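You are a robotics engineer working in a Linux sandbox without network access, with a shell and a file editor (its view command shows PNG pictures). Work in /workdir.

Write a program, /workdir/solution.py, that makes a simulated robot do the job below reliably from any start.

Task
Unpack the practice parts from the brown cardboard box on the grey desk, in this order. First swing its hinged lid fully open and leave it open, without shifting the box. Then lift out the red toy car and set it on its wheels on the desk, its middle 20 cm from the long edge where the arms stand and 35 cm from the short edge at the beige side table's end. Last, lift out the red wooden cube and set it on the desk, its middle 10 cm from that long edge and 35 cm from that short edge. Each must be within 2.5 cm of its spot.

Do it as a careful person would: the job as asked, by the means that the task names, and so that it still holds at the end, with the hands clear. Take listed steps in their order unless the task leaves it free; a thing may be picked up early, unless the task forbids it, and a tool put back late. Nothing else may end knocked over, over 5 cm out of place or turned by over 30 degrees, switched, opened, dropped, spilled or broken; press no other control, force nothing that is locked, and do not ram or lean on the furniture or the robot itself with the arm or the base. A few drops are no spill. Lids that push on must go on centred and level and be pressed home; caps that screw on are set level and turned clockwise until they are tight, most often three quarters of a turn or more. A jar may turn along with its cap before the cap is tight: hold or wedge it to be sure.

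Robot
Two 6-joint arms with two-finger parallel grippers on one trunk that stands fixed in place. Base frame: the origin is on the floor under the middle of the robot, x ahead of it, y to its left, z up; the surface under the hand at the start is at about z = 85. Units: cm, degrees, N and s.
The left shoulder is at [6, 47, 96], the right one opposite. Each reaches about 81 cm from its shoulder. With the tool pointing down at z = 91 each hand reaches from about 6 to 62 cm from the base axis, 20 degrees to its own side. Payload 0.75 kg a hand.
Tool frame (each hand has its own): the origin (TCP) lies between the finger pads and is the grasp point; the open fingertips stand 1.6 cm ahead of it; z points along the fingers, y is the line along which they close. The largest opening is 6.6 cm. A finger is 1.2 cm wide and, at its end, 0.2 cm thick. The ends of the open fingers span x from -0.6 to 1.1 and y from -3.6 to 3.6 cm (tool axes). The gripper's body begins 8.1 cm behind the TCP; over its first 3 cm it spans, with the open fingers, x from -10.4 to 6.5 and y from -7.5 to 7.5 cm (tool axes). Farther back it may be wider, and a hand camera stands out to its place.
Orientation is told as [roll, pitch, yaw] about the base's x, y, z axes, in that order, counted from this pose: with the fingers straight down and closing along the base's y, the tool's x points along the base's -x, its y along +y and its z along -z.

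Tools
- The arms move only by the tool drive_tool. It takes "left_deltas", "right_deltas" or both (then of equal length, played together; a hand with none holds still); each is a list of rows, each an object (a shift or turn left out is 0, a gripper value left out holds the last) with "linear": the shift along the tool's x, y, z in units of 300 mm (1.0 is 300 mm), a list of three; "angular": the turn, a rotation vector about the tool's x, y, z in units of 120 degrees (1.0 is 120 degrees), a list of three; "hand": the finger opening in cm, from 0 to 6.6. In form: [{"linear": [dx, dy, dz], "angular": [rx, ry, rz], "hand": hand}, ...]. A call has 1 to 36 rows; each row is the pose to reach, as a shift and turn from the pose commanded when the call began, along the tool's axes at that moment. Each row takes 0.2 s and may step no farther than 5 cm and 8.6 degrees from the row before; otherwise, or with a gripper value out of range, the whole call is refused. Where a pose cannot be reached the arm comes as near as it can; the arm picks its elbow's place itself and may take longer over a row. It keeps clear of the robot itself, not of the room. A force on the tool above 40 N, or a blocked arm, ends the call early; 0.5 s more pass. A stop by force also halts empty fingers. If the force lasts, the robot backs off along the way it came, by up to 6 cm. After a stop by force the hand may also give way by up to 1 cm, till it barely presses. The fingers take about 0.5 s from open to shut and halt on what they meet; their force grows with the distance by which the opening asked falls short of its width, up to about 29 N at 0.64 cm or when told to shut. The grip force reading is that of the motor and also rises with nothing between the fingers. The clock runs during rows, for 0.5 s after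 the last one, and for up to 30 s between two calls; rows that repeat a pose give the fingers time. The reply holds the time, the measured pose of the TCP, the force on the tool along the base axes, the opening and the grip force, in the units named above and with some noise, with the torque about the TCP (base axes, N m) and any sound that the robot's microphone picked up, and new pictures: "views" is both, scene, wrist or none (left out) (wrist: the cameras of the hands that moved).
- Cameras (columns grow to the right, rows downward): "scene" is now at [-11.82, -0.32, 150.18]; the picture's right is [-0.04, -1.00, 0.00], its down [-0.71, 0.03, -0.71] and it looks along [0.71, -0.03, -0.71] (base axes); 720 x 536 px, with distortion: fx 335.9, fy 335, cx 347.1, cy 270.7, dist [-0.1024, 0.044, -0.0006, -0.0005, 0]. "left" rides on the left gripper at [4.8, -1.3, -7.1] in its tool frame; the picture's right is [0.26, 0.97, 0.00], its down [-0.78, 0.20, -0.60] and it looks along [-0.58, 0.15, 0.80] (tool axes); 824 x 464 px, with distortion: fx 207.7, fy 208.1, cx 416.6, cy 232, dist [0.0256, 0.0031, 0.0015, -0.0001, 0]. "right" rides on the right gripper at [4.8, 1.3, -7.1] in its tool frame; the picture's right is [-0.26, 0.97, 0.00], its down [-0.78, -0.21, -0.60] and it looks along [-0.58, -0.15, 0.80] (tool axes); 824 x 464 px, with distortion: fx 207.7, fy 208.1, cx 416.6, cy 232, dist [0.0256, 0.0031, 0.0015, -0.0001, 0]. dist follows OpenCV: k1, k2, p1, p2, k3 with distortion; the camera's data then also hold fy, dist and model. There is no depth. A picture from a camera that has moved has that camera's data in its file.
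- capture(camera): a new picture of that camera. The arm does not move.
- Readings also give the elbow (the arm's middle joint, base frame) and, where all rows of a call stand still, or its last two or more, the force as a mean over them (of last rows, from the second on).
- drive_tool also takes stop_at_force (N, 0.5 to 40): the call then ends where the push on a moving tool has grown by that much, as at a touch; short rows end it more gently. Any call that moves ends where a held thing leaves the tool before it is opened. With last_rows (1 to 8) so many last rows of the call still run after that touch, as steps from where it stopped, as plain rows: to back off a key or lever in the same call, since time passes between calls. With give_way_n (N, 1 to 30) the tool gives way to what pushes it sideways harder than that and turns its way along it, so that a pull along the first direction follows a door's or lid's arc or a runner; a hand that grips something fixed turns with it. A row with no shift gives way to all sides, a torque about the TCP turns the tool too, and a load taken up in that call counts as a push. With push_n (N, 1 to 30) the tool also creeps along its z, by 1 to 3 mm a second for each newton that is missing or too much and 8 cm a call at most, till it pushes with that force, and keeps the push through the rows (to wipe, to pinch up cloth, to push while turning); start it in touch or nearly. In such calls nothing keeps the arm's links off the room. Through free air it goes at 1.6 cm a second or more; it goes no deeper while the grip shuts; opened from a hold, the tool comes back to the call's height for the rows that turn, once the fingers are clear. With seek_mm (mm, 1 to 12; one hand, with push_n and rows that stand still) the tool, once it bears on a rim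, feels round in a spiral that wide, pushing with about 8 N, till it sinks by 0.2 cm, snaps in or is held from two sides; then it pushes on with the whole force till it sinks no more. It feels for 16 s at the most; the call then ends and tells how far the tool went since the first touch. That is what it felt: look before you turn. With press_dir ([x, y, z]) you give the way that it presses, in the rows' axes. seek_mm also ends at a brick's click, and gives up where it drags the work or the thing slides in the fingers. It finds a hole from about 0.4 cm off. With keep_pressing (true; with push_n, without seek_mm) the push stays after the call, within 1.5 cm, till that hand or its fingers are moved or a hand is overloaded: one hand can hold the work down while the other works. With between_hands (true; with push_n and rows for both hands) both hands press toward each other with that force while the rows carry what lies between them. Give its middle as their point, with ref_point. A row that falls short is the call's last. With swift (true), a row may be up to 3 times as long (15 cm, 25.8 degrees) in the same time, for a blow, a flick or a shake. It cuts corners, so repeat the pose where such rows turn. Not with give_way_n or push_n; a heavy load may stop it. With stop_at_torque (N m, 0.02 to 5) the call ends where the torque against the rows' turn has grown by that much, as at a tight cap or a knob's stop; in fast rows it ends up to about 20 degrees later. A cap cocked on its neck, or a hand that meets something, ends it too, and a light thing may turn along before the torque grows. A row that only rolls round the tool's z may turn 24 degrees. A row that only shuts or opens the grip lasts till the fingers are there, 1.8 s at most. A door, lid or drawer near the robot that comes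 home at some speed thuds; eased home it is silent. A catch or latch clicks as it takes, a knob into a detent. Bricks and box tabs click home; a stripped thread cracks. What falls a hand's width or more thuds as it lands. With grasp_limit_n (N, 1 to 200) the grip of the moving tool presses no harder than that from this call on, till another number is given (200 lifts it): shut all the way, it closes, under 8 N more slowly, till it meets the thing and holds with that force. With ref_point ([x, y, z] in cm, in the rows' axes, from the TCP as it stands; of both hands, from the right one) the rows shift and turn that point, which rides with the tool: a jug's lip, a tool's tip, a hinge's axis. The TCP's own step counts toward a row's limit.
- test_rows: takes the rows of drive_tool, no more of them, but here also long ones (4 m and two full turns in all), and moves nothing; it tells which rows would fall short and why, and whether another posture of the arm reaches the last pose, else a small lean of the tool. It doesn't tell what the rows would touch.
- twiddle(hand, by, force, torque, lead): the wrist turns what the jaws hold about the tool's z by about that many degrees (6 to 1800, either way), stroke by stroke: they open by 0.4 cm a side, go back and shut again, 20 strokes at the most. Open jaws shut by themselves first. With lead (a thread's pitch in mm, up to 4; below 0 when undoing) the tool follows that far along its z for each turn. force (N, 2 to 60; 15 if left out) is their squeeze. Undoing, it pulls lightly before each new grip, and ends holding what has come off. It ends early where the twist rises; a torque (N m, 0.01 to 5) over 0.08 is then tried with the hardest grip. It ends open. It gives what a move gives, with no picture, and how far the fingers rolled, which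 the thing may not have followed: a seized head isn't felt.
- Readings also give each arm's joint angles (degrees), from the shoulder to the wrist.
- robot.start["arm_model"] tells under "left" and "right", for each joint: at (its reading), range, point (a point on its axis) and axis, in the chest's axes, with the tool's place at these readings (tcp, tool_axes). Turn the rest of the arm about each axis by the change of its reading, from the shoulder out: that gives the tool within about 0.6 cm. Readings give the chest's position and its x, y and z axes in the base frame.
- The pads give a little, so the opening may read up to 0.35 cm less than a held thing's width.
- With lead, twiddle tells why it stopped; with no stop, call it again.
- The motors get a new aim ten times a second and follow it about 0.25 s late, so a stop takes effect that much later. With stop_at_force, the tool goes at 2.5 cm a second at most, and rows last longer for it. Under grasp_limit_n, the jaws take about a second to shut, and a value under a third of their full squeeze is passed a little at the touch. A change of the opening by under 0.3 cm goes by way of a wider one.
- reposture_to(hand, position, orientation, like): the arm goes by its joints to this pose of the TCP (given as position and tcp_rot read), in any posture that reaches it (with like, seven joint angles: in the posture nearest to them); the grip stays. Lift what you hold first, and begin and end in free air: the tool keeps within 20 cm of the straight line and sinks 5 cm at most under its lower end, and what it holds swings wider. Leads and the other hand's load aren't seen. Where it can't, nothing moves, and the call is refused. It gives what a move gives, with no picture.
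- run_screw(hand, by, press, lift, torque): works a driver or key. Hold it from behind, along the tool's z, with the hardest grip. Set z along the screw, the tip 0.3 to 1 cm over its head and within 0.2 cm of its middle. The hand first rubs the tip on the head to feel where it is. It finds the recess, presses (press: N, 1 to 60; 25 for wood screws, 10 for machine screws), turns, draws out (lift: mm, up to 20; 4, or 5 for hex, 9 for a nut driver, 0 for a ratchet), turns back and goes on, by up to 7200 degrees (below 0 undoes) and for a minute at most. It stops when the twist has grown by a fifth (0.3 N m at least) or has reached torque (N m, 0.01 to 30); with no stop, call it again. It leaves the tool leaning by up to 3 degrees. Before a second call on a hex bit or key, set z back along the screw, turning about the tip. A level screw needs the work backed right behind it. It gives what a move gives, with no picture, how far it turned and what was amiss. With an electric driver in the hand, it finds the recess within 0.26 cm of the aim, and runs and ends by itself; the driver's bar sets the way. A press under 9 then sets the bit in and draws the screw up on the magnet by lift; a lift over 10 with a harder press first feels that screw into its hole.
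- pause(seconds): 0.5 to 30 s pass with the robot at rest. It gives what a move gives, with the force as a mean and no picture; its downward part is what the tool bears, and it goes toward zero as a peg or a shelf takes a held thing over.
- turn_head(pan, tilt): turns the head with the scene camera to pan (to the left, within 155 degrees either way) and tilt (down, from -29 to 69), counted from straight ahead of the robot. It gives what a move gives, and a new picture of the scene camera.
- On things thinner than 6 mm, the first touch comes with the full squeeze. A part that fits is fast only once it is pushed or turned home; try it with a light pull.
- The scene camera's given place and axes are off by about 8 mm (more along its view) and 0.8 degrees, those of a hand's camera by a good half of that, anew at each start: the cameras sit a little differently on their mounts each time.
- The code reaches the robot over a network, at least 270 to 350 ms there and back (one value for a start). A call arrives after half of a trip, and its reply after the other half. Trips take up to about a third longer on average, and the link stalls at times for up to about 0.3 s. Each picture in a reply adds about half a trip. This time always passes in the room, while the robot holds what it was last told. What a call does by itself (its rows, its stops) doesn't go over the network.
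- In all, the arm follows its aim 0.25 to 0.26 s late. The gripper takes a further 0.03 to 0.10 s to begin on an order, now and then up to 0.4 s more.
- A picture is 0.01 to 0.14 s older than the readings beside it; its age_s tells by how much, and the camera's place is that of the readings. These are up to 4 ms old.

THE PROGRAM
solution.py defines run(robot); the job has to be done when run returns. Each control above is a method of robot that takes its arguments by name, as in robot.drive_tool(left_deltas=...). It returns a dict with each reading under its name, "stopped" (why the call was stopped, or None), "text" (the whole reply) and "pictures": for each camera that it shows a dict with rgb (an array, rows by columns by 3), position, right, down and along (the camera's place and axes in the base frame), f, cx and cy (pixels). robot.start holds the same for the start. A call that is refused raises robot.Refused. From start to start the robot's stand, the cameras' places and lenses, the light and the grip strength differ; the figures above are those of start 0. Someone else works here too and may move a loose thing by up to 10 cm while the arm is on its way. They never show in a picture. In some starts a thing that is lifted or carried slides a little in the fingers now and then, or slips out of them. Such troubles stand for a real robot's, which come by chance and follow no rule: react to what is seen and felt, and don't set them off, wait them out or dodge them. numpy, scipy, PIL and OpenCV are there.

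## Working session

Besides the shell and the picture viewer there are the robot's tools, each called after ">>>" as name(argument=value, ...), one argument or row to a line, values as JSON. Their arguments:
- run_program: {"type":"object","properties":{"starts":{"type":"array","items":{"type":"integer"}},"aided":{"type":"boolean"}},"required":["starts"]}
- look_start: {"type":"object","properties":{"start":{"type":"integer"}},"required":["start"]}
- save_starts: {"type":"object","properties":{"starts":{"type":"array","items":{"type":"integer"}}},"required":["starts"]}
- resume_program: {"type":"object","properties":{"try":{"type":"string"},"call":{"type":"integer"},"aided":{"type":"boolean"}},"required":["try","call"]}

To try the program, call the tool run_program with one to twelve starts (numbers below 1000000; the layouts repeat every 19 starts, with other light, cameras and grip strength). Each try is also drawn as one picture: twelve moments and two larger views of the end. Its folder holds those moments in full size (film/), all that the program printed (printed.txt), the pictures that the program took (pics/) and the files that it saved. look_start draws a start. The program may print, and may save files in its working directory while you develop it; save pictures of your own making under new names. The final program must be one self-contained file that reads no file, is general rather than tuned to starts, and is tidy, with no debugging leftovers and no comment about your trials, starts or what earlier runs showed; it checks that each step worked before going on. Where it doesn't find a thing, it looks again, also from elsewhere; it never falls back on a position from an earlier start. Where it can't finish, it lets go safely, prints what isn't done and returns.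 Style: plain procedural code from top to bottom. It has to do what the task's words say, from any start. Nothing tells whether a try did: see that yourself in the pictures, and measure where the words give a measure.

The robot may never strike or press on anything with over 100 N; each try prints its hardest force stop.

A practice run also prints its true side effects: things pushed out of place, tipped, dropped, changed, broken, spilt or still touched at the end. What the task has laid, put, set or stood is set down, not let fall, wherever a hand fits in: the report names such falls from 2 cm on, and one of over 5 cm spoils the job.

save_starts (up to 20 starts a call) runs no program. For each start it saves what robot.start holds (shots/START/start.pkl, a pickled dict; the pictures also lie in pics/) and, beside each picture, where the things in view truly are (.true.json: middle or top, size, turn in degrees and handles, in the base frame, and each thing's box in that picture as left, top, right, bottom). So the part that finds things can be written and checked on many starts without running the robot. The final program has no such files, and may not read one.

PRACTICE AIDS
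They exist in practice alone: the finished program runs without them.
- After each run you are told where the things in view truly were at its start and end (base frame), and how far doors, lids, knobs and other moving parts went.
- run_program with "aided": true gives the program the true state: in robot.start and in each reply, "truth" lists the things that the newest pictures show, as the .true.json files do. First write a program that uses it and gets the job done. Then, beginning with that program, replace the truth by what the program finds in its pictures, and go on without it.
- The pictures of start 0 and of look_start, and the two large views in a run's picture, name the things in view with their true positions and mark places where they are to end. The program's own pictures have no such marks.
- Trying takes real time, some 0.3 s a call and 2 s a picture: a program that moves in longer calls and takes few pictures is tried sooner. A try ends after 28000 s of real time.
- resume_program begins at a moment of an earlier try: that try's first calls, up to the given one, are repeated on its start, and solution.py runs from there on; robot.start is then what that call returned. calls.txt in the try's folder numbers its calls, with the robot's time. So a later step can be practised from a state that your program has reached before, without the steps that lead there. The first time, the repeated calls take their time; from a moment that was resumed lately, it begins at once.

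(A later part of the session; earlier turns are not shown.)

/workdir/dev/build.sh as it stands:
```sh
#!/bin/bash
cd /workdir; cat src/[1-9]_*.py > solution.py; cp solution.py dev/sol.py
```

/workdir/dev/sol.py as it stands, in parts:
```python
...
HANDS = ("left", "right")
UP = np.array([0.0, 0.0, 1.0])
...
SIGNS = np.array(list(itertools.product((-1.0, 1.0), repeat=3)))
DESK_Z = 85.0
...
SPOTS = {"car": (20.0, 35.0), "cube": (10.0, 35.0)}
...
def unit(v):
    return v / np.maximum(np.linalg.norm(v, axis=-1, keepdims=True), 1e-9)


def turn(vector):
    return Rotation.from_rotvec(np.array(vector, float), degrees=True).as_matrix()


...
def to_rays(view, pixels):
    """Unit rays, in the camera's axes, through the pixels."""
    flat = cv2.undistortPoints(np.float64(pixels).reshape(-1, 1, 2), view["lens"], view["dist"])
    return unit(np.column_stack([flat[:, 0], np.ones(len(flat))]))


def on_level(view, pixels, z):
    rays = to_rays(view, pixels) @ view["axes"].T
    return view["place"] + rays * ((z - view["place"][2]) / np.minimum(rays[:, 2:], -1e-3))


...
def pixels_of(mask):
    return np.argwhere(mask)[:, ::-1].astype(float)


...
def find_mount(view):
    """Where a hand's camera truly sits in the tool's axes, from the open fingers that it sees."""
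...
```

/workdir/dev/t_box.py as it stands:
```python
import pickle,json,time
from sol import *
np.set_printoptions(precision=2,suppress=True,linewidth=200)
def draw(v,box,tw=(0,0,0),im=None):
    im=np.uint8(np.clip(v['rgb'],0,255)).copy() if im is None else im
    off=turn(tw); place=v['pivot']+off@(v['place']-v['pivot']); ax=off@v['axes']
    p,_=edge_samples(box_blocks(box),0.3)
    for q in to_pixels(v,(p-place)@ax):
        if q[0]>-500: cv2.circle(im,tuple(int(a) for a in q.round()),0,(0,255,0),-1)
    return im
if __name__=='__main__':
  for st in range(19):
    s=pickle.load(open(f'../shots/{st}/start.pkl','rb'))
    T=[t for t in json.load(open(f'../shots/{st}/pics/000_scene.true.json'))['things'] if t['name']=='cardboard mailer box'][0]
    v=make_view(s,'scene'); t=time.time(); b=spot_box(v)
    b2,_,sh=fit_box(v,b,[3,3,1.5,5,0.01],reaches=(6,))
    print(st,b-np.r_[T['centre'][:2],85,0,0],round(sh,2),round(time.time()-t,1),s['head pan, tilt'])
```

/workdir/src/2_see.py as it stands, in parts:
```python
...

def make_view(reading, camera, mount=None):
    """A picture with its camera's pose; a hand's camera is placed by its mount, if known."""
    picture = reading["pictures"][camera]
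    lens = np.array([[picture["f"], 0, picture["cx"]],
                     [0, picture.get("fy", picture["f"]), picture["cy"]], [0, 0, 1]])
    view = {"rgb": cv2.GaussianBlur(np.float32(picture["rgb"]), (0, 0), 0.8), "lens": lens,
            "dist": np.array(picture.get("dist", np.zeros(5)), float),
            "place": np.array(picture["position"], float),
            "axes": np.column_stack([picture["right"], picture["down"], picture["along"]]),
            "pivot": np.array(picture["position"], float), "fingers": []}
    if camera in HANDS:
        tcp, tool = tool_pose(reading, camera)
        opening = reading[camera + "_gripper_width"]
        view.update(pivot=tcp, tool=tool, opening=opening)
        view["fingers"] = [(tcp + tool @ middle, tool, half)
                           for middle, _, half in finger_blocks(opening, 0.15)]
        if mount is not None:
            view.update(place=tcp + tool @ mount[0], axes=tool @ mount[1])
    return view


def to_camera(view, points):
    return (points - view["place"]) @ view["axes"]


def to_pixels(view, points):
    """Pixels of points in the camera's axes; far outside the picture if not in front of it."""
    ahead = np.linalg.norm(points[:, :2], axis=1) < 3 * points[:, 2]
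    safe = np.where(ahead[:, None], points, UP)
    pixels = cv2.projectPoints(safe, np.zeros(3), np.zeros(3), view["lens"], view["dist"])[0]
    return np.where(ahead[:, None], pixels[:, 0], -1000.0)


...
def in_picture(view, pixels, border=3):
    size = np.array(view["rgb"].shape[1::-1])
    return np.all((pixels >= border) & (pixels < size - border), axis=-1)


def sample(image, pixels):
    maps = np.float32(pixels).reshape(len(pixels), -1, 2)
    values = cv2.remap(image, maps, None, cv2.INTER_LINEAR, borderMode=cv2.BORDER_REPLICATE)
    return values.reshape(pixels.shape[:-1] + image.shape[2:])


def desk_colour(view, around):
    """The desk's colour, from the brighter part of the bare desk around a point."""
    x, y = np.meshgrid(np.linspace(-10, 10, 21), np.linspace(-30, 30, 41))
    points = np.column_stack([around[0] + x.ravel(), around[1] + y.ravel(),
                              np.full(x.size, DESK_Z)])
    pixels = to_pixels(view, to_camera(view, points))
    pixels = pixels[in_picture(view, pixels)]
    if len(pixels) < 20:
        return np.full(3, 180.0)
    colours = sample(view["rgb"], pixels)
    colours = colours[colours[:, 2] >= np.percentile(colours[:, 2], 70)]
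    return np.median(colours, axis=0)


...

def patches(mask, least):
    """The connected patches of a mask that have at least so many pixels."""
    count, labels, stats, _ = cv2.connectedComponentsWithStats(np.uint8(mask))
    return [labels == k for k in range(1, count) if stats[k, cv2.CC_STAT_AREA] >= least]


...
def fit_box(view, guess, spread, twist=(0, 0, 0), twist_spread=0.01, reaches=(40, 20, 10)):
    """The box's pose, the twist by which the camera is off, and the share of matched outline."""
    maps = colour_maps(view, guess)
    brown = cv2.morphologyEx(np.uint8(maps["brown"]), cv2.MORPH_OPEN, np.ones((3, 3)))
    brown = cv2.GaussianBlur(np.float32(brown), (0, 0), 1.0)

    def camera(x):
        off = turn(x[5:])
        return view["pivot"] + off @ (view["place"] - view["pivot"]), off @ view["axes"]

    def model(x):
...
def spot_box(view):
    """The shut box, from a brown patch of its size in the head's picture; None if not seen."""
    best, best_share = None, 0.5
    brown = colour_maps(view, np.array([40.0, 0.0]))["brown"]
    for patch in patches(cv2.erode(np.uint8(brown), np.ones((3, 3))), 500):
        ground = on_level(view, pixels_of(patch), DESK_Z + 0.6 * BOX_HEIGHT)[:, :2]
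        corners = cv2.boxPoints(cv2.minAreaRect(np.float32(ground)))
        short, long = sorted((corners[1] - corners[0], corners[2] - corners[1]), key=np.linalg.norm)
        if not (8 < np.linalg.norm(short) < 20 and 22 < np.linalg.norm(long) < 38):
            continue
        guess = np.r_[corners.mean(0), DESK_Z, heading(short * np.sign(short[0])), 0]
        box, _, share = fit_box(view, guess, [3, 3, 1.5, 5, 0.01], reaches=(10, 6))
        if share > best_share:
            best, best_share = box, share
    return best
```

View /tmp/a.png

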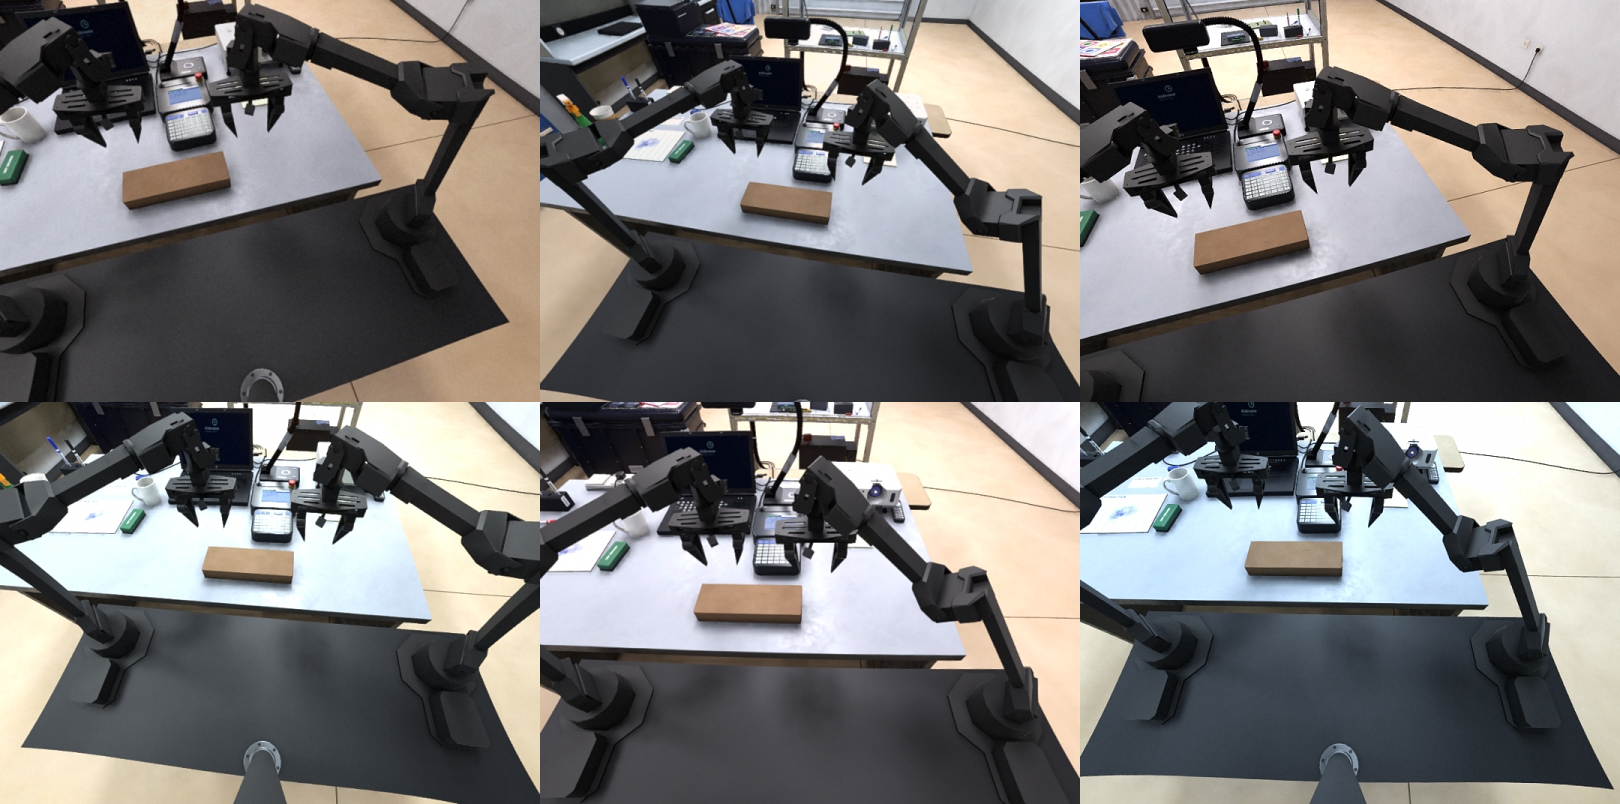

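```bash
cd /workdir/dev && python - <<'E'
import re
p='../src/2_see.py'; s=open(p).read()
s=s.replace('''def make_view(reading, camera, mount=None):
    """A picture with its camera's pose; a hand's camera is placed by its mount, if known."""''','''def make_view(reading, camera, mount=None, tint=(1, 1, 1)):
    """A picture without its colour cast, and its camera's pose, placed by the mount if known."""''')
s=s.replace('''    view = {"rgb": cv2.GaussianBlur(np.float32(picture["rgb"]), (0, 0), 0.8), "lens": lens,
''','''    view = {"rgb": cv2.GaussianBlur(np.float32(picture["rgb"] / np.array(tint)), (0, 0), 0.8),
            "lens": lens,
''')
a=s.index('def desk_colour'); b=s.index('def patches')
s=s[:a]+'''def find_tint(view):
    """The camera's colour cast, from the brighter part of the grey desk before the robot."""
    x, y = np.meshgrid(np.linspace(28, 52, 25), np.linspace(-35, 35, 71))
    points = np.column_stack([x.ravel(), y.ravel(), np.full(x.size, DESK_Z)])
    pixels = to_pixels(view, to_camera(view, points))
    colours = sample(view["rgb"], pixels)[in_picture(view, pixels)]
    colours = colours[colours.max(1) < 250]
    if len(colours) < 40:
        return np.ones(3)
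    grey = np.median(colours[colours[:, 2] >= np.percentile(colours[:, 2], 70)], axis=0)
    return grey / grey.mean()


def colour_maps(view):
    """How brown and how red each pixel is."""
    r, g, b = np.moveaxis(view["rgb"], 2, 0)
    warm = np.log((r + 8) / (b + 8))
    red = np.log((r + 12) * (b + 12) / (g + 12) ** 2)
    return {"card": r - b, "brown": (warm > 0.25) & (r > g), "warm": warm,
            "red": (red > 0.33) & (r > 1.5 * g) & (r > g + 18), "bright": (r + g + b) / 3}


'''+s[b:]
s=s.replace('colour_maps(view, guess)','colour_maps(view)').replace('colour_maps(view, np.array([40.0, 0.0]))','colour_maps(view)')
s+='''def find_spots(view, box):
    """Both spots and the near edge's heading, from the desk's edges in the head's picture."""
    step, maps = 0.25, colour_maps(view)
    x, y = np.meshgrid(np.arange(5, 75, step), np.arange(-85, 45, step), indexing="ij")
    ground = np.column_stack([x.ravel(), y.ravel(), np.full(x.size, box[2])])
    pixels = to_pixels(view, to_camera(view, ground)).reshape(*x.shape, 2)
    bright = sample(maps["bright"], pixels) * in_picture(view, pixels)
    warm = sample(maps["warm"], pixels)
    around = (np.hypot(x - box[0], y - box[1]) < 30) & (np.abs(warm) < 0.1)
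    if around.sum() < 2000:
        return None
    level = np.percentile(bright[around], 70)
    grey = cv2.erode(np.uint8((bright > 0.6 * level) & (warm < 0.14)), np.ones((3, 3)))
    desk = max(patches(grey, 1), key=lambda patch: np.sum(patch & around))
    desk = cv2.dilate(np.uint8(desk), np.ones((3, 3)))

    columns = np.flatnonzero(desk.any(0))
    rows = desk.argmax(0)[columns]
    near = np.column_stack([x[rows, columns] - step / 2, y[rows, columns]])
    on_line = np.zeros(len(near), bool)
    for a, b in itertools.combinations(near[::12], 2):
        way = unit(b - a)
        fits = np.abs((near - a) @ [way[1], -way[0]]) < 0.4
        on_line = fits if fits.sum() > on_line.sum() else on_line
    if on_line.sum() * step < 45:
        return None
    slope, offset = np.polyfit(near[on_line, 1], near[on_line, 0], 1)
    inward, leftward = unit(np.array([1, -slope])), unit(np.array([slope, 1]))

    rows = np.flatnonzero(desk.any(1))
    columns = desk.argmax(1)[rows]
    end = np.column_stack([x[rows, columns], y[rows, columns] - step / 2]) - [offset, 0]
    beyond = np.maximum(columns - 6, 0)
    floor = (warm[rows, beyond] > 0.16) & (bright[rows, beyond] > 0.4 * level)
    ends = end[floor & (end @ inward > 1) & (end @ inward < 35)] @ leftward
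    if len(ends) == 0 or np.sum(np.abs(ends - np.median(ends)) < 0.7) * step < 4:
        return None
    corner = np.array([offset, 0]) + np.median(ends) * leftward
    return {name: np.r_[corner + depth * inward + length * leftward, box[2]]
            for name, (depth, length) in SPOTS.items()}


'''
open(p,'w').write(s)
E
./build.sh; cat > t_desk.py <<'E'
import pickle,json,time
from sol import *
np.set_printoptions(precision=2,suppress=True,linewidth=200)
E=[]
for st in range(19):
    s=pickle.load(open(f'../shots/{st}/start.pkl','rb'))
    T=[t for t in json.load(open(f'../shots/{st}/pics/000_scene.true.json'))['things'] if t['name']=='cardboard mailer box'][0]
    tint=find_tint(make_view(s,'scene')); v=make_view(s,'scene',None,tint); b=spot_box(v); row=[]
    for z in (b[2],b[2]+1.1,85):
        g=b.copy(); g[2]=z; g=fit_box(v,g,[3,3,0.001,5,0.01],reaches=(6,))[0]
        t=time.time(); sp=find_spots(v,g)
        row+=list((turn(-UP*0)@(sp['car']-g[:3]))[:2]-[5.5,-25]) if sp else [9,9]
    print(st,np.array(row),'abs',sp['car'][:2]-T['centre'][:2]-[5.5,-25],round(time.time()-t,2)); E.append(row)
print(np.mean(E,0),np.std(E,0))
E
python t_desk.py
```

```text
0 [ 0.3  -1.35  0.51 -0.55  0.61  0.14] abs [-1.02 -1.11] 0.06
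1 [-0.21 -0.46  0.02  0.63 -0.1   0.07] abs [ 0.18 -0.11] 0.07
2 [-0.61 -0.88 -0.44 -0.11 -0.31  0.78] abs [-2.02 -0.56] 0.06
3 [-0.57 -0.52 -0.45  0.26 -0.37  0.58] abs [-0.52 -1.03] 0.06
4 [ 0.11 -1.18  0.32 -0.39  0.32 -0.4 ] abs [ 0.46 -1.86] 0.05
5 [-0.01 -0.43  0.11  0.38  0.11  0.3 ] abs [-1.08  0.11] 0.05
6 [-0.14 -0.45  0.02  0.37  0.02  0.39] abs [-0.55  0.69] 0.07Traceback (most recent call last):
  File "/workdir/dev/t_desk.py", line 9, in <module>
    for z in (b[2],b[2]+1.1,85):
              ~^^^
TypeError: 'NoneType' object is not subscriptable
```

```bash
cd /workdir/dev && python - <<'E'
import pickle
from sol import *
for st in (7,10,17,15):
    s=pickle.load(open(f'../shots/{st}/start.pkl','rb'))
    v=make_view(s,'scene'); print(st,find_tint(v))
    x, y = np.meshgrid(np.linspace(28, 52, 25), np.linspace(-35, 35, 71))
    points = np.column_stack([x.ravel(), y.ravel(), np.full(x.size, DESK_Z)])
    pixels = to_pixels(v, to_camera(v, points)); c=sample(v['rgb'],pixels)
    print((c.max(1)<250).mean(), np.percentile(c,[30,50,70,90],axis=0).round())
E
```

```text
7 [1.0998132 0.9538042 0.9463828]
0.40732394366197183 [[196. 169. 139.]
 [230. 248. 254.]
 [238. 254. 255.]
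 [245. 255. 255.]]
10 [0.9218507 0.9941615 1.0839878]
0.48901408450704226 [[190. 167. 141.]
 [214. 230. 251.]
 [222. 239. 254.]
 [237. 254. 255.]]
17 [0.8881043 0.9958029 1.116093 ]
0.4523943661971831 [[164. 150. 131.]
 [199. 226. 253.]
 [211. 239. 254.]
 [217. 247. 255.]]
15 [0.9694875  0.97845095 1.0520614 ]
0.6788732394366197 [[188. 151. 125.]
 [220. 222. 240.]
 [232. 234. 251.]
 [240. 242. 255.]]
```

```bash
cd /workdir/dev && python - <<'E'
p='../src/2_see.py'; s=open(p).read()
s=s.replace("    colours = colours[colours.max(1) < 250]\n","")
s=s.replace("np.percentile(colours[:, 2], 70)]","np.median(colours[:, 2])]")
open(p,'w').write(s)
E
./build.sh; python t_desk.py | tail -13;  python - <<'E'
import pickle
from sol import *
np.set_printoptions(precision=2,suppress=True,linewidth=200)
for st in range(0,19,2):
    s=pickle.load(open(f'../shots/{st}/start.pkl','rb'))
    print(st,*[find_tint(make_view(s,c)) for c in ('scene','left','right')])
E
```

```text
7 [-0.17 -1.56 -0.08 -0.73 -0.12 -1.27] abs [ 0.12 -2.12] 0.06
8 [-0.3  -0.75 -0.1   0.09 -0.    0.6 ] abs [-1.14  1.12] 0.06
9 [-0.6  -0.51 -0.36  0.3  -0.44  0.01] abs [-0.25  0.72] 0.07
10 [-0.35 -0.09 -0.18  0.7  -0.19  0.43] abs [0.16 1.07] 0.06
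11 [-0.22 -0.02 -0.1   0.61 -0.09  0.61] abs [0.38 1.63] 0.08
12 [-0.82  0.32 -0.67  1.13 -0.72  0.65] abs [-1.95  1.23] 0.05
13 [-0.37  0.26 -0.24  1.07 -0.17  1.45] abs [0.06 0.83] 0.05
14 [-0.13 -0.43  0.    0.4   0.01  0.38] abs [-0.58  1.15] 0.07
15 [-0.28 -0.02 -0.14  0.76 -0.13  0.55] abs [1.04 1.68] 0.06
16 [-0.35 -0.84 -0.1   0.16 -0.27 -0.36] abs [1.56 0.13] 0.05
17 [-0.32 -0.42 -0.1   0.38 -0.26 -0.13] abs [1.43 0.36] 0.05
18 [-0.32 -0.91 -0.1  -0.2   0.01  0.08] abs [0.1  0.42] 0.06
[-0.28 -0.54 -0.11  0.28 -0.11  0.26] [0.25 0.5  0.26 0.49 0.29 0.55]
0 [0.94 1.01 1.06] [0.96 1.   1.04] [0.93 1.01 1.05]
2 [0.95 0.99 1.06] [0.91 0.99 1.1 ] [0.92 1.   1.08]
4 [0.98 0.98 1.03] [0.94 1.01 1.06] [0.99 0.98 1.03]
6 [0.92 1.   1.08] [0.95 0.99 1.05] [0.97 0.99 1.04]
8 [0.92 1.   1.09] [0.93 0.99 1.08] [0.92 1.   1.08]
10 [0.94 1.   1.06] [0.95 0.99 1.06] [0.93 1.   1.07]
12 [0.98 0.99 1.03] [0.95 1.   1.05] [0.95 1.   1.04]
14 [0.93 1.   1.07] [0.95 1.01 1.04] [0.94 0.99 1.07]
16 [0.88 0.98 1.14] [0.92 0.99 1.09] [0.9  0.98 1.12]
18 [0.94 0.99 1.07] [1. 1. 1.] [0.97 0.99 1.04]
```

```bash
cd /workdir/dev && python - <<'E'
p='../src/2_see.py'; s=open(p).read()
s=s.replace('''    if len(colours) < 40:
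        return np.ones(3)
    grey = np.median(colours[colours[:, 2] >= np.median(colours[:, 2])], axis=0)
    return grey / grey.mean()
''','''    colours = colours[colours.min(1) > 0.4 * colours.max(initial=0)]
    if len(colours) < 40:
        return np.ones(3)
    shares = colours / colours.mean(1, keepdims=True)
    coolness = shares[:, 2] - shares[:, 0]
    return np.median(shares[coolness >= np.median(coolness)], axis=0)
''')
open(p,'w').write(s)
E
./build.sh; python t_desk.py | tail -1; python - <<'E'
import pickle
from sol import *
np.set_printoptions(precision=2,suppress=True,linewidth=200)
for st in (0,7,18):
    s=pickle.load(open(f'../shots/{st}/start.pkl','rb'))
    print(st,*[find_tint(make_view(s,c)) for c in ('scene','left','right')])
s=pickle.load(open(f'../shots/0/start.pkl','rb'))
L=pickle.load(open('../runs/010_start0/log.pkl','rb'))
ims=[]
for e in L:
    c=e['cam']; v=make_view(e['r'],c,None,find_tint(make_view(s,c))); im=np.array(e['r']['pictures'][c]['rgb']).copy()
    m=colour_maps(v)['red']; cs,_=cv2.findContours(np.uint8(m),cv2.RETR_LIST,cv2.CHAIN_APPROX_NONE); cv2.drawContours(im,cs,-1,(0,255,0),1)
    ims.append(im[:400,130:700])
cv2.imwrite('/tmp/a.png',np.vstack([np.hstack(ims[:3]),np.hstack(ims[3:])])[...,::-1])
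E
```

```text
[-0.29 -0.55 -0.14  0.26 -0.12  0.28] [0.25 0.49 0.26 0.49 0.3  0.57]
0 [0.93 1.01 1.06] [0.96 1.   1.04] [0.93 1.01 1.06]
7 [0.95 1.02 1.03] [0.94 1.   1.07] [0.95 0.99 1.05]
18 [0.93 0.99 1.07] [1. 1. 1.] [0.97 0.99 1.04]
```

View /tmp/a.png

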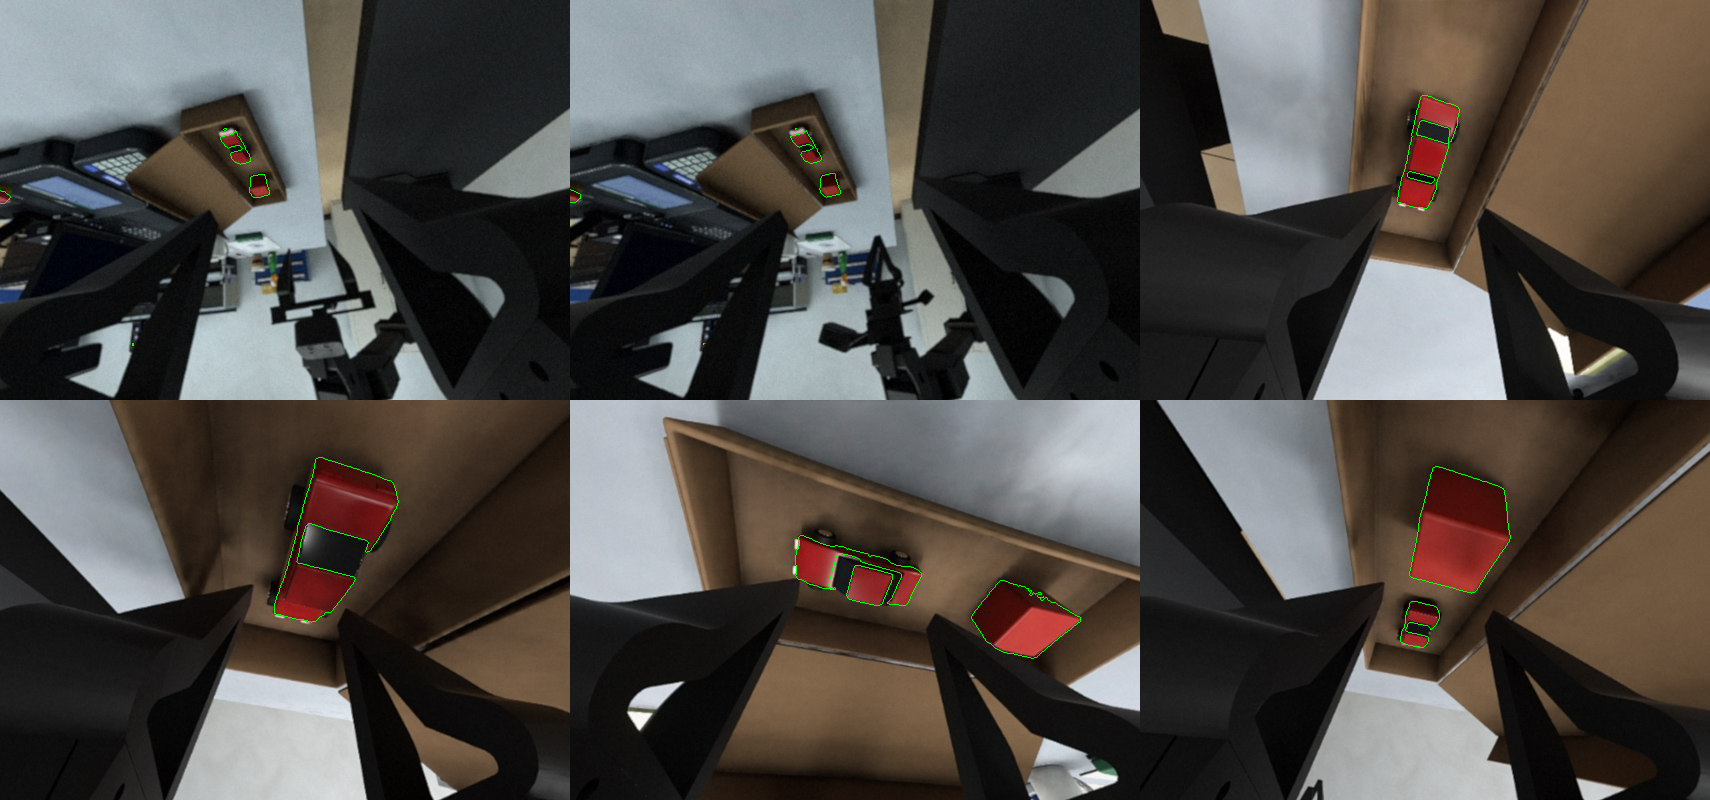

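```bash
cd /workdir/dev && cat > t_open.py <<'E'
import pickle
from sol import *
from t_box import draw
s=pickle.load(open(f'../shots/0/start.pkl','rb'))
L=pickle.load(open('../runs/010_start0/log.pkl','rb'))
cal={c:(find_mount(make_view(s,c))[0] if c in HANDS else None,find_tint(make_view(s,c))) for c in ('scene','left','right')}
if __name__=='__main__':
  ims=[]
  for k,e in enumerate(L):
    c=e['cam']
    if k==1: c='scene'
    v=make_view(e['r'],c,*cal[c])
    b,tw,sh=fit_box(v,[41,15,85,1,145],[2,2,1 if c!='scene' else .01,3,10],twist_spread=3 if c!='scene' else .01,reaches=(40,20,10) if c!='scene' else (10,6))
    print(e['tag'],c,b,tw,round(sh,2)); im=draw(v,b,tw)
    ims.append(im if c!='scene' else cv2.resize(im[200:200+155,150:150+275],(824,464)))
  cv2.imwrite('/tmp/a.png',np.vstack([np.hstack(ims[:2]),np.hstack(ims[2:4]),np.hstack(ims[4:])])[...,::-1])
E
python t_open.py
```

```text
x right [ 41.14  15.25  84.02   0.37 150.19] [ 1.39 -1.99  0.68] 0.8
y scene [ 39.53  13.6   85.     1.91 168.37] [ 0. -0.  0.] 0.69
car left [ 40.88  15.21  85.3    0.25 153.31] [ 3.65 -3.17  0.72] 0.79
car left [ 41.45  15.09  85.76   1.33 139.08] [ 3.63 -1.29 -0.22] 0.85
car left [ 40.84  15.2   85.37   0.44 151.61] [ 3.63 -2.99  0.52] 0.85
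cube left [ 41.53  15.33  85.71   1.01 149.07] [ 4.35 -0.9  -0.15] 0.69
```

View /tmp/a.png

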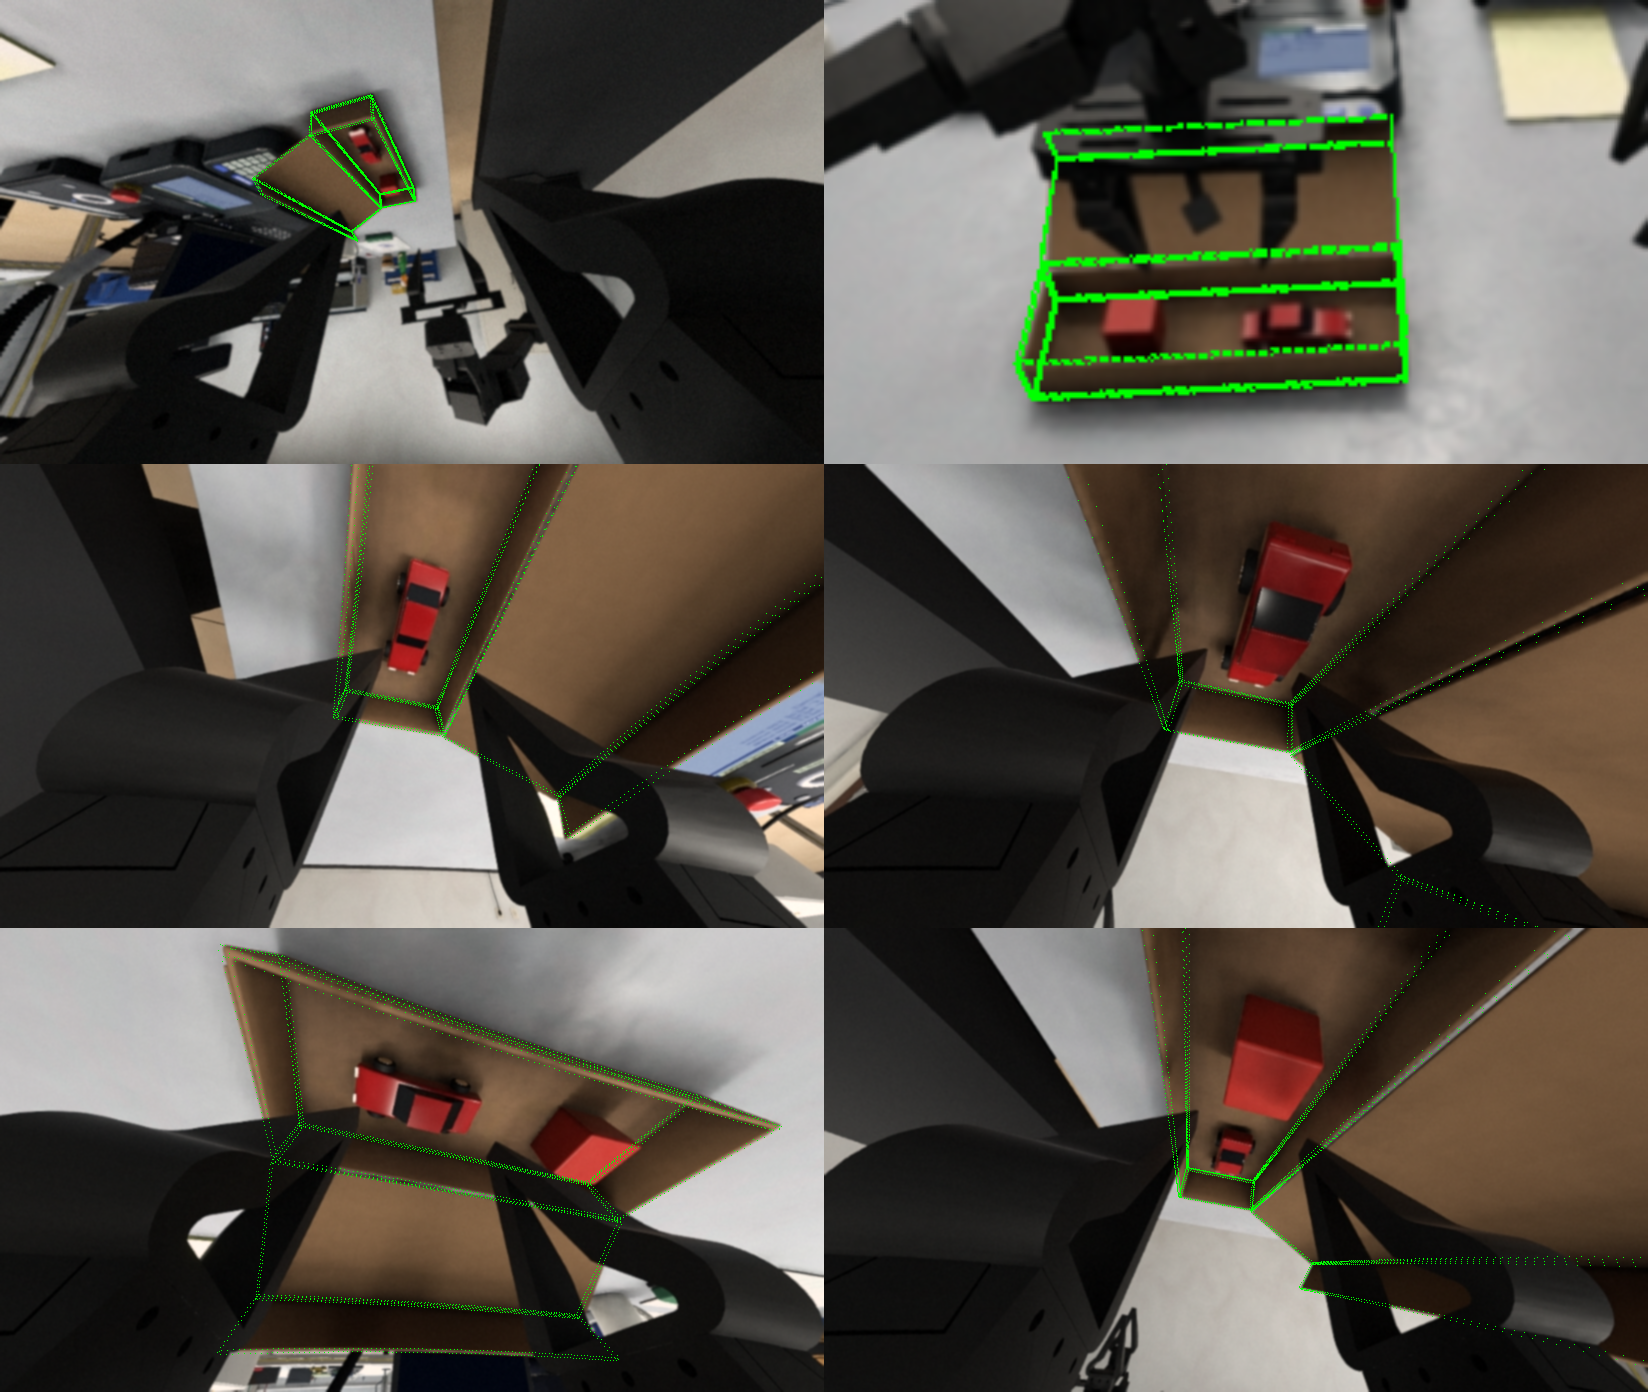

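```bash
cd /workdir/dev && cat > t_shape.py <<'E'
import pickle
from sol import *
from t_open import L,cal
np.set_printoptions(precision=2,suppress=True,linewidth=200)
D=np.column_stack([np.cos(np.arange(32)*np.pi/16),np.sin(np.arange(32)*np.pi/16)])
obs=[]
for k in (2,3,4,5,0):
    e=L[k]; c=e['cam']; v=make_view(e['r'],c,*cal[c])
    b,tw,sh=fit_box(v,[41,15,85,1,149],[2,2,1,3,.5],twist_spread=3)
    off=turn(tw); v['place']=v['pivot']+off@(v['place']-v['pivot']); v['axes']=off@v['axes']
    px=pixels_of(colour_maps(v)['red']); g=on_level(v,px,b[2]+2); loc=(g-b[:3])@turn(UP*b[3])
    for name,y in (('car',-6),('cube',7)):
        sel=(np.abs(loc[:,0])<4)&(np.abs(loc[:,1]-y)<6.2)
        if sel.sum()<100: continue
        rays=to_rays(v,px[sel])@v['axes'].T@turn(UP*b[3]); cam=(v['place']-b[:3])@turn(UP*b[3])
        cc=unit(rays.mean(0)); u=unit(np.cross(cc,[1,0,0])); B=np.column_stack([u,np.cross(cc,u),cc])
        f=rays@B; obs.append((k,name,cam,B,((f[:,:2]/f[:,2:])@D.T).max(0)))
def sup(P,cam,B):
    f=(P-cam)@B; return ((f[:,:2]/f[:,2:])@D.T).max(0)
def car(p):
    l,w,z0,z1,x0,x1,w2,z2=p
    return np.array([[x,y,z] for x in(-l,l) for y in(-w,w) for z in (z0,z1)]+[[x,y,z2] for x in(x0,x1) for y in(-w2,w2)])
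def res(x,name,pr=False):
    O=[o for o in obs if o[1]==name]; n=8 if name=='car' else 2; r=[]
    for i,(k,_,cam,B,s) in enumerate(O):
        q=x[n+3*i:n+3*i+3]
        P=car(x[:8]) if name=='car' else SIGNS*[x[0],x[0],x[1]]+[0,0,2]
        P=P@turn(UP*q[2]).T+[q[0],q[1],.4]
        r.append((sup(P,cam,B)-s)*np.linalg.norm(cam-P.mean(0)))
        if pr: print(k,q,np.abs(r[-1]).max().round(2),r[-1].mean().round(2))
    return np.concatenate(r)
for name,x0,q in (('car',[4.35,1.45,.4,1.7,-2.2,.6,1.2,2.75],[0,-6,-90]),('cube',[2,2],[0,7,0])):
    n=len([o for o in obs if o[1]==name]); x0=np.r_[x0,np.tile(q,n)]
    x=least_squares(lambda x:np.r_[res(x,name),(x-x0)*.02],x0,loss='soft_l1',f_scale=.05).x; print(name,x[:8 if name=='car' else 2]); res(x,name,True)
E
python t_shape.py; grep -h -i "car\|cube" ../runs/006_start0/printed.txt | head -5; python - <<'E'
import json,glob
for f in sorted(glob.glob('/workdir/runs/006_start0/pics/*.true.json'))[-2:]:
    print([t for t in json.load(open(f))['things'] if 'car' in t['name'][-3:] or 'cube' in t['name'] or 'wheel' in t['name']])
E
```

```text
car [ 4.31  1.37  0.69  1.18 -3.08  2.28  1.64  1.66]
2 [  0.04  -5.74 -90.32] 0.1 0.0
3 [  0.01  -5.89 -89.29] 0.12 0.01
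4 [  0.05  -5.85 -91.19] 0.16 -0.04
5 [  0.15  -6.23 -88.17] 0.18 0.01
0 [ -0.12  -5.72 -92.67] 0.5 -0.01
cube [1.95 1.9 ]
4 [ 0.01  7.3  -0.48] 0.16 -0.0
5 [ 0.05  6.76 -0.79] 0.15 -0.02
0 [-0.02  7.6  -1.09] 0.44 0.07
      {'name': 'toy car', 'centre': [41.1, 8.9, 87.0], 'size': [8.7, 2.9, 2.4], 'yaw': -89.0, 'tilt': 0}
      {'name': 'wooden cube', 'centre': [40.9, 22.0, 87.4], 'size': [4.0, 4.0, 4.0], 'yaw': -89.0, 'tilt': 0}
      {'name': 'cardboard mailer box', 'centre': [41.0, 15.0, 87.2], 'size': [29.6, 10.4, 4.5], 'yaw': -89.0, 'tilt': 0}
      {'name': 'toy car wheel', 'centre': [41.0, 11.6, 86.1], 'now': 2.6}
      {'name': 'toy car wheel', 'centre': [41.1, 6.3, 86.1], 'now': 3.7}
```

```bash
cd /workdir/dev && cat > t_shape2.py <<'E'
from sol import *
from t_open import L,cal
ims=[]
for k in (2,3,4):
    e=L[k]; c=e['cam']; v=make_view(e['r'],c,*cal[c])
    b,tw,sh=fit_box(v,[41,15,85,1,149],[2,2,1,3,.5],twist_spread=3)
    off=turn(tw); v['place']=v['pivot']+off@(v['place']-v['pivot']); v['axes']=off@v['axes']
    row=[]
    for z in (3.15,2.1,1.1):
        y,x=np.meshgrid(np.arange(-12,0,.025),np.arange(-3,3,.025))
        P=np.stack([x,y,0*x+z],-1).reshape(-1,3)@turn(UP*b[3]).T+b[:3]
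        im=np.uint8(np.clip(sample(v['rgb'],to_pixels(v,to_camera(v,P)).reshape(*x.shape,2))*1.4,0,255)).copy()
        im[::40,::4]=255; im[::4,::40]=255; row.append(im)
    ims.append(np.hstack(row))
cv2.imwrite('/tmp/a.png',np.vstack(ims)[...,::-1])
E
python t_shape2.py
```

```text
(no output)
```

View /tmp/a.png

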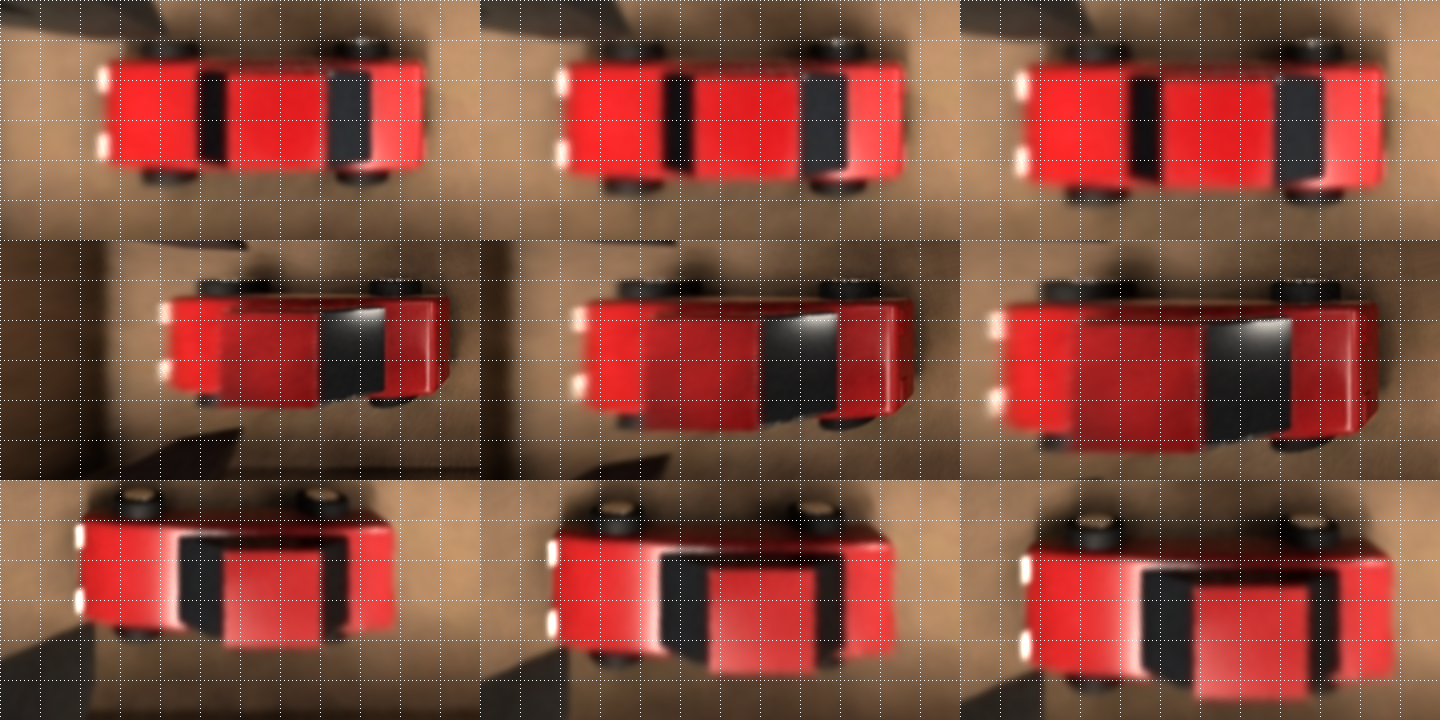

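```bash
cd /workdir/dev && python - <<'E'
import pickle
s=pickle.load(open('../shots/0/start.pkl','rb'))
for h in ('left','right'):
    m=s['arm_model'][h]
    print(h,{k:v for k,v in m.items() if k!='joints'})
    for j in m['joints']: print('  ',j)
print([k for k in s])
E
cat ../runs/006_start0/calls.txt | cut -c1-150 | sed -n '1,6p;40,50p'
```

```text
left {'at': [38.21, -2.05, 0.0, 85.31, -0.01, 97.39, 38.13], 'range': [[-175.0, 175.0], [-104.0, 70.0], [0.0, 0.0], [2.0, 178.0], [-175.0, 175.0], [-105.0, 126.0], [-175.0, 175.0]], 'point': [[6.0, 47.0, -4.8], [6.0, 47.0, 0.0], [6.0, 47.0, 0.0], [9.83, 43.98, 30.19], [25.44, 31.7, 32.54], [33.24, 25.56, 33.72], [33.15, 25.63, 23.24]], 'axis': [[0.0, 0.0, -1.0], [0.6185, 0.7857, 0.0], [0.0, 0.0, 0.0], [0.6185, 0.7857, 0.0], [-0.7803, 0.6143, -0.1175], [0.6185, 0.7858, 0.0002], [0.0088, -0.0072, 0.9999]], 'slides': [False, False, False, False, False, False, False], 'tcp': [33.07, 25.7, 13.75], 'tool_axes': [[-1.0, 0.0006, 0.008], [0.0006, 1.0, 0.0071], [-0.008, 0.0072, -0.9999]]}
1 2.3 s drive_tool
2 6.8 s drive_tool
3 8.4 s drive_tool
4 10.2 s drive_tool
5 11.3 s drive_tool
6 12.4 s drive_tool
40 55.1 s drive_tool
41 57.7 s drive_tool
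42 61.7 s drive_tool
43 63.7 s drive_tool
44 66.9 s drive_toolTraceback (most recent call last):
  File "<stdin>", line 6, in <module>
KeyError: 'joints'
```

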